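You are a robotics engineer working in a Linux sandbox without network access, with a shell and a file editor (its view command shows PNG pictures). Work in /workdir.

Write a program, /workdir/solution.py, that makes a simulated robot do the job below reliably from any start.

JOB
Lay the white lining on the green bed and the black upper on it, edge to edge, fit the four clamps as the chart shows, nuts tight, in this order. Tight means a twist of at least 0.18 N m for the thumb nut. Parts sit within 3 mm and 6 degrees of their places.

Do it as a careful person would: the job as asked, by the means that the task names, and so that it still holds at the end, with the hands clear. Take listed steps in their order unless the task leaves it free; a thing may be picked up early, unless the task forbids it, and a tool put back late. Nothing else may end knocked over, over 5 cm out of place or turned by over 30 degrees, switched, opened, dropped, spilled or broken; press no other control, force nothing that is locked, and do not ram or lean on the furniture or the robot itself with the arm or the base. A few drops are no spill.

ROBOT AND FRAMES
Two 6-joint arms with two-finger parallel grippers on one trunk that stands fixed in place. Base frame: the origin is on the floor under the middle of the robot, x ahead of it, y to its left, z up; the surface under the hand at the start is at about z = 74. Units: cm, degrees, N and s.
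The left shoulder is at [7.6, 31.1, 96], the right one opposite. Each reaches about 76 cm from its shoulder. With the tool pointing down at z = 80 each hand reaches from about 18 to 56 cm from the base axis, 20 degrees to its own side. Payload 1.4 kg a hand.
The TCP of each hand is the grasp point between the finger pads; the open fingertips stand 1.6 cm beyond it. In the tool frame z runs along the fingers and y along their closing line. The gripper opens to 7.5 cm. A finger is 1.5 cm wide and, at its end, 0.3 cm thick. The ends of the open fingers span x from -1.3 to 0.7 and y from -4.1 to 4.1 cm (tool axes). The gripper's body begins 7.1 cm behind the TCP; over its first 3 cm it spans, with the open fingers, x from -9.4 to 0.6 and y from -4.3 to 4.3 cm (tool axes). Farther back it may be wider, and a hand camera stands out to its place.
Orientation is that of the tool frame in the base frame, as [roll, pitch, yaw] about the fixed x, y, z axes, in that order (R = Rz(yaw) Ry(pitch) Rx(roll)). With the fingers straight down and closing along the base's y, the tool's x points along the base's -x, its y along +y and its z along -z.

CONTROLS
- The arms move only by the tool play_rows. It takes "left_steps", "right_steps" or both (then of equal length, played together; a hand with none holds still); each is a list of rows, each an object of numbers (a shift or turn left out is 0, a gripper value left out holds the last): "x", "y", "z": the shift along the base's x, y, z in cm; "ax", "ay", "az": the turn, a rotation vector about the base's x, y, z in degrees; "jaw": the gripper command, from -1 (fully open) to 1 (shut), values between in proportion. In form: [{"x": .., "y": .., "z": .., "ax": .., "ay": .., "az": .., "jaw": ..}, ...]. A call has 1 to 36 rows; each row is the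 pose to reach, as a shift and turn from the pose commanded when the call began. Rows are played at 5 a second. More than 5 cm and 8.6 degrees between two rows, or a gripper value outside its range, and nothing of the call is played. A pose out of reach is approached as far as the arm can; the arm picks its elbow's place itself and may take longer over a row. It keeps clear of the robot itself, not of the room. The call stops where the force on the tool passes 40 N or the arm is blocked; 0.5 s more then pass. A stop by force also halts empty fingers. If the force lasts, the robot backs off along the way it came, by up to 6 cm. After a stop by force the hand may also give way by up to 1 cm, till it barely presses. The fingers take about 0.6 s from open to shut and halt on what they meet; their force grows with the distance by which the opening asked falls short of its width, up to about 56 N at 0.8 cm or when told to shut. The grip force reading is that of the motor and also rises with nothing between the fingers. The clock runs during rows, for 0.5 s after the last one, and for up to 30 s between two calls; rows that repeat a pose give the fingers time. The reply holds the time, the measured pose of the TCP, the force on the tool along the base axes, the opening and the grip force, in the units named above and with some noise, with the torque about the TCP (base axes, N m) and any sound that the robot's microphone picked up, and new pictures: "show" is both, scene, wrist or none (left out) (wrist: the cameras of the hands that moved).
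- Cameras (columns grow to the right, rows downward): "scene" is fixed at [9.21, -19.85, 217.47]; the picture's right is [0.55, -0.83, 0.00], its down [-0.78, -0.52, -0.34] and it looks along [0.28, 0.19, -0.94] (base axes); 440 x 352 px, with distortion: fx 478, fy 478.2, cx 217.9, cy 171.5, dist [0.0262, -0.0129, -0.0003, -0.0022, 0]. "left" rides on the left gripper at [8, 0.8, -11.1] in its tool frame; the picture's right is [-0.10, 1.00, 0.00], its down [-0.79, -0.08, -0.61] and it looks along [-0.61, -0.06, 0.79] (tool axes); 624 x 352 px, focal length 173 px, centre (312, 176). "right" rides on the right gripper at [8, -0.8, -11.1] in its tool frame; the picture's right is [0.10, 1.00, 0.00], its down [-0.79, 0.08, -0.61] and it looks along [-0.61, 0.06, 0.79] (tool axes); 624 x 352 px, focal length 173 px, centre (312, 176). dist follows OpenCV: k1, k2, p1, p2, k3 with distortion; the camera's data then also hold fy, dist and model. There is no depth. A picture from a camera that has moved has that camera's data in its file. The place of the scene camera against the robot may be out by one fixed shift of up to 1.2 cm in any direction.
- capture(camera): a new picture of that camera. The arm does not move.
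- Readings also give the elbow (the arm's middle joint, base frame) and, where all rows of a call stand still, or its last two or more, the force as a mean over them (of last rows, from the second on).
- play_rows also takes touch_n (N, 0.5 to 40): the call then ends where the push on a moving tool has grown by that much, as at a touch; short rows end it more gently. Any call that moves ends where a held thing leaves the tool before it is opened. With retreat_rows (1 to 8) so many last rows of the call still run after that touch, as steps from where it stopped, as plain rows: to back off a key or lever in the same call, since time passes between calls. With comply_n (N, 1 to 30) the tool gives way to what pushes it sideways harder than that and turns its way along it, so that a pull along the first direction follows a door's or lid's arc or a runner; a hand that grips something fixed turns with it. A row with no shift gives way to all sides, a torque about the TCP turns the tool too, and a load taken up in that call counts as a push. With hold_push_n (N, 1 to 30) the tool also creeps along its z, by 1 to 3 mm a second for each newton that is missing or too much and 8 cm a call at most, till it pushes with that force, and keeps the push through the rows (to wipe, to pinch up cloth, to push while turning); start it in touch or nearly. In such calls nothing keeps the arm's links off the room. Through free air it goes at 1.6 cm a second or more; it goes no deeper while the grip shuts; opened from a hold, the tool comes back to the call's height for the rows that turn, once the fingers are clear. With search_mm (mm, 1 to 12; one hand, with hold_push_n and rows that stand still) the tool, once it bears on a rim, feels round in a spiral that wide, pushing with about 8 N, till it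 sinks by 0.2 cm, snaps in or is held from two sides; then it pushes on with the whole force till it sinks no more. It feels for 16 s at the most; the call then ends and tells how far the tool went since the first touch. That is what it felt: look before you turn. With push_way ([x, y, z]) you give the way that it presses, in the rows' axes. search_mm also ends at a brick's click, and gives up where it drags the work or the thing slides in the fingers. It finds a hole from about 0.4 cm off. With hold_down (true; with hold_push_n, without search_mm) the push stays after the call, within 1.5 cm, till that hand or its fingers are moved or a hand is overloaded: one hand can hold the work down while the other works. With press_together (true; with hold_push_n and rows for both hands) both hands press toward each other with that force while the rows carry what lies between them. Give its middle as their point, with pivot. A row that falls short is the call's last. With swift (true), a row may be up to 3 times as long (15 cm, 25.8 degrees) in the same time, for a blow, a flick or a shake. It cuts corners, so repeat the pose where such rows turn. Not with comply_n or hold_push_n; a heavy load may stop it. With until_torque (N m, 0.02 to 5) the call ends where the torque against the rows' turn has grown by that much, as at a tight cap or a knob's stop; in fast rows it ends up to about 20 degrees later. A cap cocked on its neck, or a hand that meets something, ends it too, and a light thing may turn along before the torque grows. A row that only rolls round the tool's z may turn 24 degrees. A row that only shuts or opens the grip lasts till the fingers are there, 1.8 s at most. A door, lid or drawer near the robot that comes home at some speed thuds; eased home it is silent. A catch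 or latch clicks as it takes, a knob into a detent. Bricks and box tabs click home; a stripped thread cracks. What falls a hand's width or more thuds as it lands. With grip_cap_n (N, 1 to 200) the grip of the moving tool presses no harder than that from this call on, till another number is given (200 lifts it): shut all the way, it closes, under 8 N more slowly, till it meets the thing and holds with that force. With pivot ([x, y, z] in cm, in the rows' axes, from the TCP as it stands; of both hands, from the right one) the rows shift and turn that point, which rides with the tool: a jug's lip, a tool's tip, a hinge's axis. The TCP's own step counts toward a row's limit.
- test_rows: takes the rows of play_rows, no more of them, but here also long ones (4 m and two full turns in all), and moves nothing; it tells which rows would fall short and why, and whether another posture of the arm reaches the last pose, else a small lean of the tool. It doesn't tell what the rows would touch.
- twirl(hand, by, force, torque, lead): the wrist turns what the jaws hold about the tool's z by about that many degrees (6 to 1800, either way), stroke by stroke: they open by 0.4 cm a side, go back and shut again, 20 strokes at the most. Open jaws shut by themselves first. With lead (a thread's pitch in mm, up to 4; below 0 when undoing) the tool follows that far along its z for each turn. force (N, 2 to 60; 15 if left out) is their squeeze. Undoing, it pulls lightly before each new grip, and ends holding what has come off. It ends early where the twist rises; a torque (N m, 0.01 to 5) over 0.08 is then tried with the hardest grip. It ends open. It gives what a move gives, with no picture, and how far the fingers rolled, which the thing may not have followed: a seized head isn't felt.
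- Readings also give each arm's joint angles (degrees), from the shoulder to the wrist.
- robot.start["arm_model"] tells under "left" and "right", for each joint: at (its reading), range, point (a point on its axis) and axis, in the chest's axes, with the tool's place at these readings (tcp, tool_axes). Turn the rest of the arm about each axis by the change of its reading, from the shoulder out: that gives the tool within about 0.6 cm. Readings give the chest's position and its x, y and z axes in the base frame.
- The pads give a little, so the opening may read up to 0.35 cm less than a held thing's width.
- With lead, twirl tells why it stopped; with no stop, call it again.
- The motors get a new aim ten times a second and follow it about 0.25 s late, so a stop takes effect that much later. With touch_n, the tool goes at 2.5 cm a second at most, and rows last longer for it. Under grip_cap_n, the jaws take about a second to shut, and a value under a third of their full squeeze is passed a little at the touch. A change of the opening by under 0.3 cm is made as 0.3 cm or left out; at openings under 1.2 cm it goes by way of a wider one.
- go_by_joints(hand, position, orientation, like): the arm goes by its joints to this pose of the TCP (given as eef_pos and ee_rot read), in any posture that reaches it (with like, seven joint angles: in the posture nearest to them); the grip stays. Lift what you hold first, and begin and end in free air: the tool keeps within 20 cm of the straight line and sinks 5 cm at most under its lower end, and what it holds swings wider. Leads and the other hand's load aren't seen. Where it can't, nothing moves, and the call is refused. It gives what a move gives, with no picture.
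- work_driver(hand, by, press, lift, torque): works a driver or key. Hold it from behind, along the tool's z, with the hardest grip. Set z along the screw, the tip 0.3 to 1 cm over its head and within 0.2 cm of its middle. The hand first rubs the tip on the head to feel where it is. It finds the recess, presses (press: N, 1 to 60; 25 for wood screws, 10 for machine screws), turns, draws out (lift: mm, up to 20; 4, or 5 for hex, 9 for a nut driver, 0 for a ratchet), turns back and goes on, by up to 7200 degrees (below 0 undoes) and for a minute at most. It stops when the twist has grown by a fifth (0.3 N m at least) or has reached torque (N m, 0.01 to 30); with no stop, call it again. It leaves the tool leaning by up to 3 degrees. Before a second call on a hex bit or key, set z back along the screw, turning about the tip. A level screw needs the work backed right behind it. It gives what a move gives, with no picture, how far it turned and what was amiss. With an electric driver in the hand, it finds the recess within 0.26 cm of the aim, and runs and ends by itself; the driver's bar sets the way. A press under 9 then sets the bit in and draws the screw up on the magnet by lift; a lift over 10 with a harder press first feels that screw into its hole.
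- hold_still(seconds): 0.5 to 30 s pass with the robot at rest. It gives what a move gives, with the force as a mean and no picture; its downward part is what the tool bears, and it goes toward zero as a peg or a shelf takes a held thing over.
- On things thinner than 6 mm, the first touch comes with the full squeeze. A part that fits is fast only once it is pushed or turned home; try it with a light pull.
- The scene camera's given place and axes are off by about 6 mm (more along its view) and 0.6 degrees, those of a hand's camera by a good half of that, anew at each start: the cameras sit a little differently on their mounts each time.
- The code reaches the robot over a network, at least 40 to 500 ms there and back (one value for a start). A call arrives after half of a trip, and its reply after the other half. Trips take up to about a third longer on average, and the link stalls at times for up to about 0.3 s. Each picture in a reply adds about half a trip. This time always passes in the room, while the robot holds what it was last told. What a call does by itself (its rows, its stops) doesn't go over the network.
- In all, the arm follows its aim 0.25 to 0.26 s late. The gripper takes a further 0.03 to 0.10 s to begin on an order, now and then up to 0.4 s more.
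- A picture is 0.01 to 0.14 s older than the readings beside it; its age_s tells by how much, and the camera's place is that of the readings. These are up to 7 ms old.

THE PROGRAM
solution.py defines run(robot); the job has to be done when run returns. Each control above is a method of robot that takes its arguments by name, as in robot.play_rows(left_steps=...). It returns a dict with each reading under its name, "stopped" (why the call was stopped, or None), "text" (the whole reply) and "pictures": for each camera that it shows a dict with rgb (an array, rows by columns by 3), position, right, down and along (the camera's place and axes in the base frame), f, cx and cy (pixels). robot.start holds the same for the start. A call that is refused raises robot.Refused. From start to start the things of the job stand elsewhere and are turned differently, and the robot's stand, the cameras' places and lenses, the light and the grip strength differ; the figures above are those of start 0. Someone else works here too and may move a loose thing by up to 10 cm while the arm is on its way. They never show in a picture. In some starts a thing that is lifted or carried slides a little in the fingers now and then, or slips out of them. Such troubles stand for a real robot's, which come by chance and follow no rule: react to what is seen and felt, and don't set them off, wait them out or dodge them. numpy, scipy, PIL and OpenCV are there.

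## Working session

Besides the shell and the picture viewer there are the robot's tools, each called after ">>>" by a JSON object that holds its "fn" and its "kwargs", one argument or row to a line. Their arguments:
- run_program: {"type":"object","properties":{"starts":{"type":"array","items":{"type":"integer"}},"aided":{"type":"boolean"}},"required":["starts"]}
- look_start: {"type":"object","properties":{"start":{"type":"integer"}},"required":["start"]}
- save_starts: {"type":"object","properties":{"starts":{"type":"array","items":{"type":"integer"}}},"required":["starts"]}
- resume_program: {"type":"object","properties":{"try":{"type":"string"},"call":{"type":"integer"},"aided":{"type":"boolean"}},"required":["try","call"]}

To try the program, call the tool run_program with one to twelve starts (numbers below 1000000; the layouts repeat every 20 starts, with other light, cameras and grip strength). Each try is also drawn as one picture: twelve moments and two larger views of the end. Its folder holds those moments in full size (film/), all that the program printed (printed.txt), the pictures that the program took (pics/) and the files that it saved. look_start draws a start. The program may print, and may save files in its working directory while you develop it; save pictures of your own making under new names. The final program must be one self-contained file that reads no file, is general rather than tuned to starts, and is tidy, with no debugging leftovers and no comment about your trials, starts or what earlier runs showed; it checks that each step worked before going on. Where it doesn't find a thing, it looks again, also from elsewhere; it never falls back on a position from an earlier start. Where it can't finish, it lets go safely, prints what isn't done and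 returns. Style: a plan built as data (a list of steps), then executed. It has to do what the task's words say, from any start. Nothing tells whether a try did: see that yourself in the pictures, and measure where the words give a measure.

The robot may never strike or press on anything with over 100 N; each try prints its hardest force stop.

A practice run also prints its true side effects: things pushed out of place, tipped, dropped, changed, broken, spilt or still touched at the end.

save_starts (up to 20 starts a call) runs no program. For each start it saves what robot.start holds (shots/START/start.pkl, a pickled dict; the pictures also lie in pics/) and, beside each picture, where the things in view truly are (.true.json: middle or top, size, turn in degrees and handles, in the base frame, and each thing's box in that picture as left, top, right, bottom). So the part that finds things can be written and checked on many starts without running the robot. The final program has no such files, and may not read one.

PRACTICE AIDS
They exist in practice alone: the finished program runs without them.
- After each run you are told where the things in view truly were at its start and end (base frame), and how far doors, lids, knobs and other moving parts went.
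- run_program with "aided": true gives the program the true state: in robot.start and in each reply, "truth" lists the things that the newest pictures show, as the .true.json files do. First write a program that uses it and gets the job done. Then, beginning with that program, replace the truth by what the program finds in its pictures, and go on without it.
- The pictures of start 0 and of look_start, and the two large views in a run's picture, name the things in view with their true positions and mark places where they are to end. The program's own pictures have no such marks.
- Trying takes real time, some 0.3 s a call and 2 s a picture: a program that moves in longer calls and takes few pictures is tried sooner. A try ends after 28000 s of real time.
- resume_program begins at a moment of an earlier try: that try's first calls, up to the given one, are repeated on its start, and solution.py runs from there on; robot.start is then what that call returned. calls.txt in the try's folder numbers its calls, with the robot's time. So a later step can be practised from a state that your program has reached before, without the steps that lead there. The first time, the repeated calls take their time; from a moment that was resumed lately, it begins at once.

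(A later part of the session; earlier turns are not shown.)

View /workdir/v/l1.png

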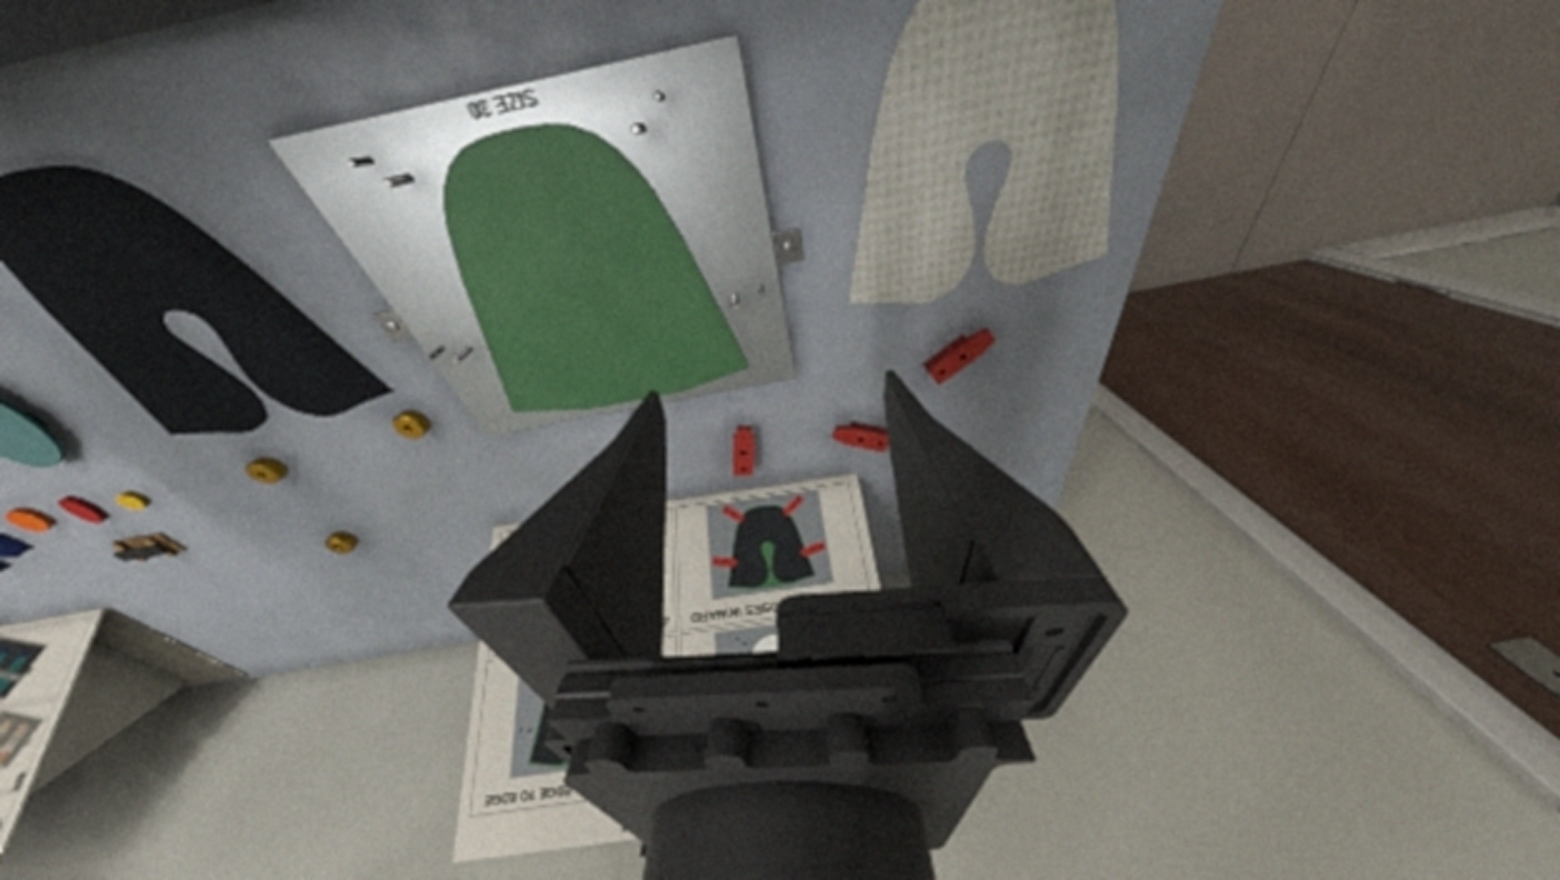

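```bash
cd /workdir; mkdir -p dev; cat > solution.py <<'E'
import numpy as np, pickle, os, time
from scipy.spatial.transform import Rotation as Rot

def run(robot):
    print(os.getcwd(), os.listdir('.'), os.path.exists('/workdir/dev'))
    print([a for a in dir(robot) if not a.startswith('_')])
    st = robot.start
    print(st.get('truth'))
    cmd = {h: (np.array(st[h+'_eef_pos']), Rot.from_euler('xyz', st[h+'_ee_rot'], degrees=True)) for h in ('left','right')}
    log=[]
    def move(h, p, R, show=None, jaw=None):
        p0,R0 = cmd[h]
        d = np.array(p)-p0; rv=(R*R0.inv()).as_rotvec(degrees=True)
        n = int(max(1,np.ceil(max(np.linalg.norm(d)/3, np.linalg.norm(rv)/7))))
        rows=[]
        for i in list(range(1,n+1))+[n,n]:
            f=i/n
            r=dict(x=d[0]*f,y=d[1]*f,z=d[2]*f,ax=rv[0]*f,ay=rv[1]*f,az=rv[2]*f)
            if jaw is not None: r['jaw']=jaw
            rows.append({k:float(v) for k,v in r.items()})
        kw={h+'_steps':rows}
        if show: kw['show']=show
        r=robot.play_rows(**kw)
        cmd[h]=(np.array(p,float),R)
        print('cmd',h,p,R.as_euler('xyz',degrees=True).round(1),'got',r[h+'_eef_pos'],r[h+'_ee_rot'],r[h+'_contact_force'],r['stopped'],r['time_s'])
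        log.append((h,p,R.as_matrix(),r))
        return r
    def down(yaw=0,pitch=0):
        return Rot.from_euler('z',yaw,degrees=True)*Rot.from_euler('y',pitch,degrees=True)*Rot.from_euler('xyz',[180,0,180],degrees=True)
    r=move('left',[32,5,92],down(),'both')
    print(r['text']); print(r.keys()); print(r.get('truth'))
    move('left',[36,0,90],down(0,20),'wrist')
    move('left',[34,0,84],down(0,25),'wrist')
    move('left',[26,9,81],down(0,0),'wrist')
    move('left',[26,9,81],down(-50,0),'wrist')
    move('left',[26,9,79],down(40,0),'wrist')
    move('left',[36,10,80],down(0,0),'wrist')
    move('left',[36,10,80],down(-80,0),'wrist')
    move('left',[36,10,90],down(0,0))
    move('left',[45,8,100],down(0,-30),'wrist')
    move('left',[45,0,100],down(0,-20),'wrist')
    move('left',[40,25,90],down(0,0))
    move('left',[46,30,79],down(0,0),'wrist')
    move('left',[46,30,79],down(-57,0),'wrist')
    move('left',[46,30,79],down(33,0),'wrist')
    move('left',[36,31,92],down(0,20),'wrist')
    move('right',[36,-32,92],down(0,20),'wrist')
    move('right',[42,-22,79],down(0,0),'wrist')
    move('right',[42,-22,77.5],down(0,0),'wrist')
    move('right',[42,-22,90],down(0,0),'both')
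    pickle.dump(log,open('log.pkl','wb'))
E
```

```text
(no output)
```

>>> {"fn": "run_program", "kwargs": {
  "starts": [1],
  "aided": true
}}

```text
start 1: the program ran to its end; ended at 53 s after 20 calls; force stops 0; side effects: none; picture: runs/003_start1/film.png
truly, at the start (base frame, cm): junior lining middle [30.2, 31.0, 74.1], its own corners [[38.5, 20.1, 74.1], [38.5, 41.9, 74.1], [20.4, 35.8, 74.1], [20.4, 26.2, 74.1]], 100% lying open; junior upper middle [30.2, -32.0, 74.2], its own corners [[38.5, -42.9, 74.2], [38.5, -21.1, 74.2], [20.4, -27.2, 74.2], [20.4, -36.8, 74.2]], 100% lying open; finger clamp middle [63.4, 26.4, 74.8], turned -21.0 degrees; finger clamp middle [52.5, 20.3, 74.8], turned 63.0 degrees; finger clamp middle [51.6, 8.0, 74.8], turned -14.0 degrees; finger clamp middle [45.0, 29.9, 74.8], turned -57.0 degrees; thumb nut middle [41.8, -21.5, 74.7], turned 72.0 degrees; thumb nut middle [51.4, -5.9, 74.7], turned -49.0 degrees; thumb nut middle [43.7, -37.9, 74.7], turned 90.0 degrees; thumb nut middle [54.7, -39.3, 74.7], turned -81.0 degrees; left insole middle [29.3, -53.7, 75.2], turned -90.0 degrees; left midsole middle [29.3, -63.5, 74.7], turned -90.0 degrees; side pad middle [44.5, -53.5, 74.4], turned -90.0 degrees; ball pad middle [44.5, -59.0, 74.4], turned -90.0 degrees; heel cushion middle [44.5, -65.0, 74.4], turned -90.0 degrees; shank middle [50.7, -59.0, 75.2], turned 0.0 degrees
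truly, at the end (base frame, cm): junior lining middle [30.2, 31.0, 74.1], its own corners [[38.5, 20.1, 74.1], [38.5, 41.9, 74.1], [20.4, 35.8, 74.1], [20.4, 26.2, 74.1]], 100% lying open; junior upper middle [30.2, -32.0, 74.2], its own corners [[38.5, -42.9, 74.2], [38.5, -21.1, 74.2], [20.4, -27.2, 74.2], [20.4, -36.8, 74.2]], 100% lying open; finger clamp middle [63.4, 26.4, 74.8], turned -21.0 degrees; finger clamp middle [52.5, 20.3, 74.8], turned 63.0 degrees; finger clamp middle [51.6, 8.0, 74.8], turned -14.0 degrees; finger clamp middle [45.3, 24.5, 74.8], turned -49.0 degrees; thumb nut middle [41.8, -21.5, 74.7], turned 72.0 degrees; thumb nut middle [51.4, -5.9, 74.7], turned -49.0 degrees; thumb nut middle [43.7, -37.9, 74.7], turned 90.0 degrees; thumb nut middle [54.7, -39.3, 74.7], turned -81.0 degrees; chart middle [67.0, -1.8, 87.3], turned -92.0 degrees; side pad middle [44.5, -53.5, 74.4], turned -90.0 degrees; left insole middle [29.3, -53.7, 75.2], turned -90.0 degrees; ball pad middle [44.5, -59.0, 74.4], turned -90.0 degrees; shank middle [50.7, -59.0, 75.2], turned 0.0 degrees; shank rest middle [50.7, -59.0, 74.5], turned -90.0 degrees
'yaw': -90.0, 'tilt': 0, 'foot_top_z': [74.0, 74.8]}, {'name': 'chart', 'centre': [67.0, -1.8, 87.3], 'size': [42.0, 19.3, 26.5], 'yaw': -92.0, 'tilt': 0, 'foot_top_z': [74.0, 100.5]}, {'name': 'heel cushion', 'centre': [44.5, -65.0, 74.4], 'size': [3.0, 3.0, 0.8], 'yaw': -90.0, 'tilt': 0, 'foot_top_z': [74.0, 74.8]}]
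cmd left [36, 0, 90] [180. -20. 180.] got [35.34, 1.37, 90.35] [-178.7, -10.9, 179.7] [-5.4, 3.8, -1.8] None 3.5
cmd left [34, 0, 84] [180. -25. 180.] got [33.03, 1.73, 85.5] [-179.8, -17.2, -179.8] [1.1, -0.7, 1.5] None 5.4
cmd left [26, 9, 81] [180.   0. 180.] got [24.74, 10.82, 81.29] [179.7, 6.1, 179.8] [4.0, -2.5, -0.6] None 7.7
cmd left [26, 9, 81] [180.   0. 130.] got [24.67, 11.19, 81.52] [179.7, 6.3, 130.9] [-0.1, 1.8, 0.5] None 10.6
cmd left [26, 9, 79] [ 180.    0. -140.] got [25.06, 10.19, 79.93] [-178.8, 6.6, -140.5] [1.3, -1.7, -0.2] None 14.5
cmd left [36, 10, 80] [180.   0. 180.] got [34.63, 11.63, 81.01] [-179.9, 7.7, -179.6] [-5.4, 2.3, 0.6] None 16.9
cmd left [36, 10, 80] [-180.    0.  100.] got [35.31, 11.55, 80.71] [179.3, 7.4, 100.6] [2.4, -0.1, -0.1] None 20.6
cmd left [36, 10, 90] [180.   0. 180.] got [34.43, 11.61, 89.84] [-179.8, 6.0, 179.4] [-0.5, -0.5, -3.1] None 24.3
cmd left [45, 8, 100] [180.  30. 180.] got [43.6, 9.89, 99.63] [179.7, 34.9, -179.9] [0.1, -0.1, -2.9] None 26.5
cmd left [45, 0, 100] [180.  20. 180.] got [43.99, 1.86, 101.02] [-179.7, 27.8, -180.0] [-6.5, 7.6, -5.2] None 28.4
cmd left [40, 25, 90] [180.   0. 180.] got [38.81, 26.57, 90.86] [179.7, 6.6, -179.8] [2.7, -1.3, 1.3] None 31.6
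cmd left [46, 30, 79] [180.   0. 180.] got [44.3, 31.66, 79.98] [179.8, 6.5, -179.8] [-5.6, -0.9, 0.8] None 33.8
cmd left [46, 30, 79] [180.   0. 123.] got [44.99, 31.89, 79.39] [179.7, 6.6, 123.6] [4.1, 0.0, -0.9] None 36.9
cmd left [46, 30, 79] [-180.    0. -147.] got [44.7, 31.43, 79.57] [-179.5, 6.6, -147.5] [2.0, -0.5, 0.0] None 40.8
cmd left [36, 31, 92] [180. -20. 180.] got [34.56, 32.8, 92.04] [179.9, -14.1, -179.1] [0.3, 1.0, -2.6] None 43.3
cmd right [36, -32, 92] [180. -20. 180.] got [35.98, -32.42, 92.03] [-179.8, -19.5, -179.7] [-6.1, -0.3, -0.2] None 46.0
cmd right [42, -22, 79] [180.   0. 180.] got [42.51, -22.14, 79.83] [179.5, 0.5, -179.8] [-0.7, -2.2, 1.6] None 48.5
cmd right [42, -22, 77.5] [180.   0. 180.] got [42.43, -22.11, 78.21] [179.6, 0.3, -179.8] [0.4, -1.6, 1.9] None 50.0
cmd right [42, -22, 90] [180.   0. 180.] got [41.92, -22.26, 89.02] [179.9, -1.2, -179.8] [-1.0, 0.0, -2.4] None 52.3
```

```bash
cd /workdir; ls runs/003_start1 runs/003_start1/*/; cut -c1-900 runs/003_start1/printed.txt | head -50; cat runs/003_start1/calls.txt | cut -c1-250 | head -5
```

```text
runs/003_start1:
calls.txt
film
film.png
log.pkl
pics
printed.txt
solution.py

runs/003_start1/film/:
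00_0s.png
01_2s.png
02_8s.png
03_14s.png
04_21s.png
05_26s.png
06_32s.png
07_37s.png
08_43s.png
09_48s.png
10_52s.png
11_53s.png

runs/003_start1/pics/:
000_left.json
000_left.png
000_right.json
000_right.png
000_scene.json
000_scene.png
001_left.json
001_left.png
001_scene.json
001_scene.png
002_left.json
002_left.png
003_left.json
003_left.png
004_left.json
004_left.png
006_left.json
006_left.png
007_left.json
007_left.png
009_left.json
009_left.png
010_left.json
010_left.png
013_left.json
013_left.png
015_left.json
015_left.png
018_left.json
018_left.png
019_left.json
019_left.png
021_left.json
021_left.png
022_left.json
022_left.png
024_right.json
024_right.png
025_right.json
025_right.png
027_right.json
027_right.png
028_right.json
028_right.png
028_scene.json
028_scene.png
/workdir/runs/003_start1 ['.link', 'solution.py', 'printed.txt', 'pics'] True
['Refused', 'start']
[{'name': 'junior lining', 'centre': [30.2, 31.0, 74.1], 'corners': [[21.4, 36.9, 74.1], [21.4, 25.1, 74.1], [38.5, 20.1, 74.1], [38.5, 41.9, 74.1]], 'top_z': 74.2, 'own_corners': [[38.5, 20.1, 74.1], [38.5, 41.9, 74.1], [20.4, 35.8, 74.1], [20.4, 26.2, 74.1]], 'lies_open': 1.0}, {'name': 'junior upper', 'centre': [30.2, -32.0, 74.2], 'corners': [[21.4, -26.1, 74.2], [21.4, -37.9, 74.2], [38.5, -42.9, 74.2], [38.5, -21.1, 74.2]], 'top_z': 74.3, 'own_corners': [[38.5, -42.9, 74.2], [38.5, -21.1, 74.2], [20.4, -27.2, 74.2], [20.4, -36.8, 74.2]], 'lies_open': 1.0}, {'name': 'finger clamp', 'centre': [63.4, 26.4, 74.8], 'size': [6.2, 2.2, 1.6], 'yaw': -21.0, 'tilt': 0, 'foot_top_z': [74.0, 75.6]}, {'name': 'finger clamp', 'centre': [52.5, 20.3, 74.8], 'size': [6.2, 2.2, 1.6], 'yaw': 63.0, 'tilt': 0, 'foot_top_z': [74.0, 75.6]}, {'name': 'finger clamp', 'centre': [51.6, 8.0, 74.8], 'size': [6
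cmd left [32, 5, 92] [180.   0. 180.] got [31.8, 5.46, 92.34] [179.8, -0.5, 179.9] [-3.7, 4.5, -0.7] None 1.9
time_s: 1.9
left_eef_pos: [31.8, 5.46, 92.34]
left_ee_rot: [179.8, -0.5, 179.9]
left_contact_force: [-3.7, 4.5, -0.7]
left_mean force: [-4.99, 4.61, -1.64]
left_moment: [0.08, 0.09, -0.01]
left_finger_gap: 7.5
left_grip_force: 0.1
left_joint angles: [39.0, 27.2, 0.0, 83.7, 69.6, 89.8, 38.9]
left_elbow: [16.89, 21.07, 119.51]
right_eef_pos: [25.03, -47.78, 100.31]
right_ee_rot: [-179.8, 0.6, 179.9]
right_contact_force: [0.0, 0.4, -0.5]
right_mean force: [-0.18, 0.35, -0.16]
right_moment: [-0.01, 0.03, 0.01]
right_finger_gap: 7.5
right_grip_force: 0.0
right_joint angles: [-37.3, 4.4, 0.0, 94.7, 80.3, 89.8, -37.2]
right_elbow: [9.21, -32.4, 122.29]
left joints allow a turn about the tool's z of: [160.0, -80.0]
chest position: [0.01, -0.02, 95.98]
chest axes: [[1.0, 0.0, 0.0], [0.0, 1.0, 0.0], [0.0, 0.0, 1.0]]
dict_keys(['stopped', 'text', 'time_s', 'left_eef_pos', 'left_ee_rot', 'left_contact_force', 'left_mean force', 'left_moment', 'left_finger_gap', 'left_grip_force', 'left_joint angles', 'left_elbow', 'right_eef_pos', 'right_ee_rot', 'right_contact_force', 'right_mean force', 'right_moment', 'right_finger_gap', 'right_grip_force', 'right_joint angles', 'right_elbow', "left joints allow a turn about the tool's z of", 'chest position', 'chest axes', 'truth', 'pictures'])
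[{'name': 'junior lining', 'centre': [30.2, 31.0, 74.1], 'corners': [[21.4, 36.9, 74.1], [21.4, 25.1, 74.1], [38.5, 20.1, 74.1], [38.5, 41.9, 74.1]], 'top_z': 74.2, 'own_corners': [[38.5, 20.1, 74.1], [38.5, 41.9, 74.1], [20.4, 35.8, 74.1], [20.4, 26.2, 74.1]], 'lies_open': 1.0}, {'name': 'junior upper', 'centre': [30.2, -32.0, 74.2], 'corners': [[21.4, -26.1, 74.2], [21.4, -37.9, 74.2], [38.5, -42.9, 74.2], [38.5, -21.1, 74.2]], 'top_z': 74.3, 'own_corners': [[38.5, -42.9, 74.2], [38.5, -21.1, 74.2], [20.4, -27.2, 74.2], [20.4, -36.8, 74.2]], 'lies_open': 1.0}, {'name': 'finger clamp', 'centre': [63.4, 26.4, 74.8], 'size': [6.2, 2.2, 1.6], 'yaw': -21.0, 'tilt': 0, 'foot_top_z': [74.0, 75.6]}, {'name': 'finger clamp', 'centre': [52.5, 20.3, 74.8], 'size': [6.2, 2.2, 1.6], 'yaw': 63.0, 'tilt': 0, 'foot_top_z': [74.0, 75.6]}, {'name': 'finger clamp', 'centre': [51.6, 8.0, 74.8], 'size': [6
cmd left [36, 0, 90] [180. -20. 180.] got [35.34, 1.37, 90.35] [-178.7, -10.9, 179.7] [-5.4, 3.8, -1.8] None 3.5
cmd left [34, 0, 84] [180. -25. 180.] got [33.03, 1.73, 85.5] [-179.8, -17.2, -179.8] [1.1, -0.7, 1.5] None 5.4
cmd left [26, 9, 81] [180.   0. 180.] got [24.74, 10.82, 81.29] [179.7, 6.1, 179.8] [4.0, -2.5, -0.6] None 7.7
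cmd left [26, 9, 81] [180.   0. 130.] got [24.67, 11.19, 81.52] [179.7, 6.3, 130.9] [-0.1, 1.8, 0.5] None 10.6
cmd left [26, 9, 79] [ 180.    0. -140.] got [25.06, 10.19, 79.93] [-178.8, 6.6, -140.5] [1.3, -1.7, -0.2] None 14.5
cmd left [36, 10, 80] [180.   0. 180.] got [34.63, 11.63, 81.01] [-179.9, 7.7, -179.6] [-5.4, 2.3, 0.6] None 16.9
cmd left [36, 10, 80] [-180.    0.  100.] got [35.31, 11.55, 80.71] [179.3, 7.4, 100.6] [2.4, -0.1, -0.1] None 20.6
cmd left [36, 10, 90] [180.   0. 180.] got [34.43, 11.61, 89.84] [-179.8, 6.0, 179.4] [-0.5, -0.5, -3.1] None 24.3
cmd left [45, 8, 100] [180.  30. 180.] got [43.6, 9.89, 99.63] [179.7, 34.9, -179.9] [0.1, -0.1, -2.9] None 26.5
cmd left [45, 0, 100] [180.  20. 180.] got [43.99, 1.86, 101.02] [-179.7, 27.8, -180.0] [-6.5, 7.6, -5.2] None 28.4
cmd left [40, 25, 90] [180.   0. 180.] got [38.81, 26.57, 90.86] [179.7, 6.6, -179.8] [2.7, -1.3, 1.3] None 31.6
cmd left [46, 30, 79] [180.   0. 180.] got [44.3, 31.66, 79.98] [179.8, 6.5, -179.8] [-5.6, -0.9, 0.8] None 33.8
cmd left [46, 30, 79] [180.   0. 123.] got [44.99, 31.89, 79.39] [179.7, 6.6, 123.6] [4.1, 0.0, -0.9] None 36.9
cmd left [46, 30, 79] [-180.    0. -147.] got [44.7, 31.43, 79.57] [-179.5, 6.6, -147.5] [2.0, -0.5, 0.0] None 40.8
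cmd left [36, 31, 92] [180. -20. 180.] got [34.56, 32.8, 92.04] [179.9, -14.1, -179.1] [0.3, 1.0, -2.6] None 43.3
cmd right [36, -32, 92] [180. -20. 180.] got [35.98, -32.42, 92.03] [-179.8, -19.5, -179.7] [-6.1, -0.3, -0.2] None 46.0
cmd right [42, -22, 79] [180.   0. 180.] got [42.51, -22.14, 79.83] [179.5, 0.5, -179.8] [-0.7, -2.2, 1.6] None 48.5
cmd right [42, -22, 77.5] [180.   0. 180.] got [42.43, -22.11, 78.21] [179.6, 0.3, -179.8] [0.4, -1.6, 1.9] None 50.0
cmd right [42, -22, 90] [180.   0. 180.] got [41.92, -22.26, 89.02] [179.9, -1.2, -179.8] [-1.0, 0.0, -2.4] None 52.3
1 1.9 s play_rows
2 3.5 s play_rows
3 5.4 s play_rows
4 7.7 s play_rows
5 10.6 s play_rows
```

View /workdir/runs/003_start1/film.png

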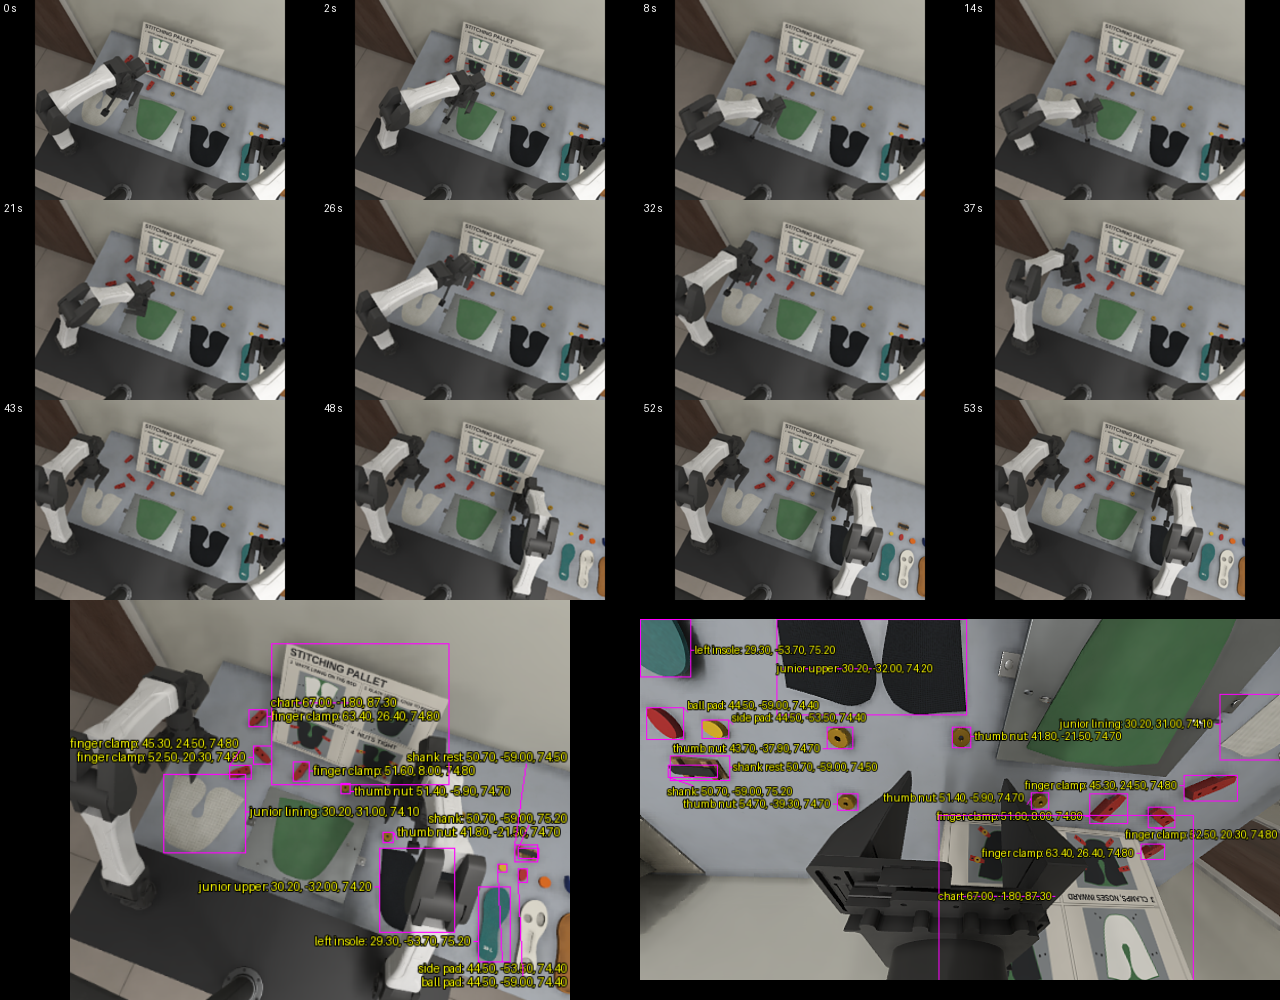

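```bash
cd /workdir; cat > dev/mont.py <<'E'
import sys,cv2,numpy as np
def mont(files,out,cols=2,scale=1.5,crop=None):
    ims=[]
    for f in files:
        im=cv2.imread(f) if isinstance(f,str) else f
        if crop: im=im[crop[1]:crop[3],crop[0]:crop[2]]
        im=cv2.resize(im,None,fx=scale,fy=scale,interpolation=cv2.INTER_CUBIC)
        if isinstance(f,str): cv2.putText(im,f.split('/')[-1][:-4],(3,14),0,0.5,(0,255,255),1)
        ims.append(im)
    H=max(i.shape[0] for i in ims);W=max(i.shape[1] for i in ims)
    ims=[cv2.copyMakeBorder(i,0,H-i.shape[0],0,W-i.shape[1],0) for i in ims]
    while len(ims)%cols: ims.append(np.zeros_like(ims[0]))
    cv2.imwrite(out,np.vstack([np.hstack(ims[i:i+cols]) for i in range(0,len(ims),cols)]))
if __name__=='__main__':
    out,cols,scale=sys.argv[1],int(sys.argv[2]),float(sys.argv[3])
    a=sys.argv[4:];crop=None
    if ',' in a[0]: crop=[int(v) for v in a[0].split(',')];a=a[1:]
    mont(a,out,cols,scale,crop)
E
P=runs/003_start1/pics; python3 dev/mont.py v/a.png 2 1.5 $P/002_left.png $P/003_left.png $P/004_left.png $P/006_left.png $P/007_left.png $P/009_left.png;  python3 dev/mont.py v/b.png 2 1.5 $P/010_left.png $P/013_left.png $P/018_left.png $P/019_left.png $P/021_left.png $P/027_right.png
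```

```text
(no output)
```

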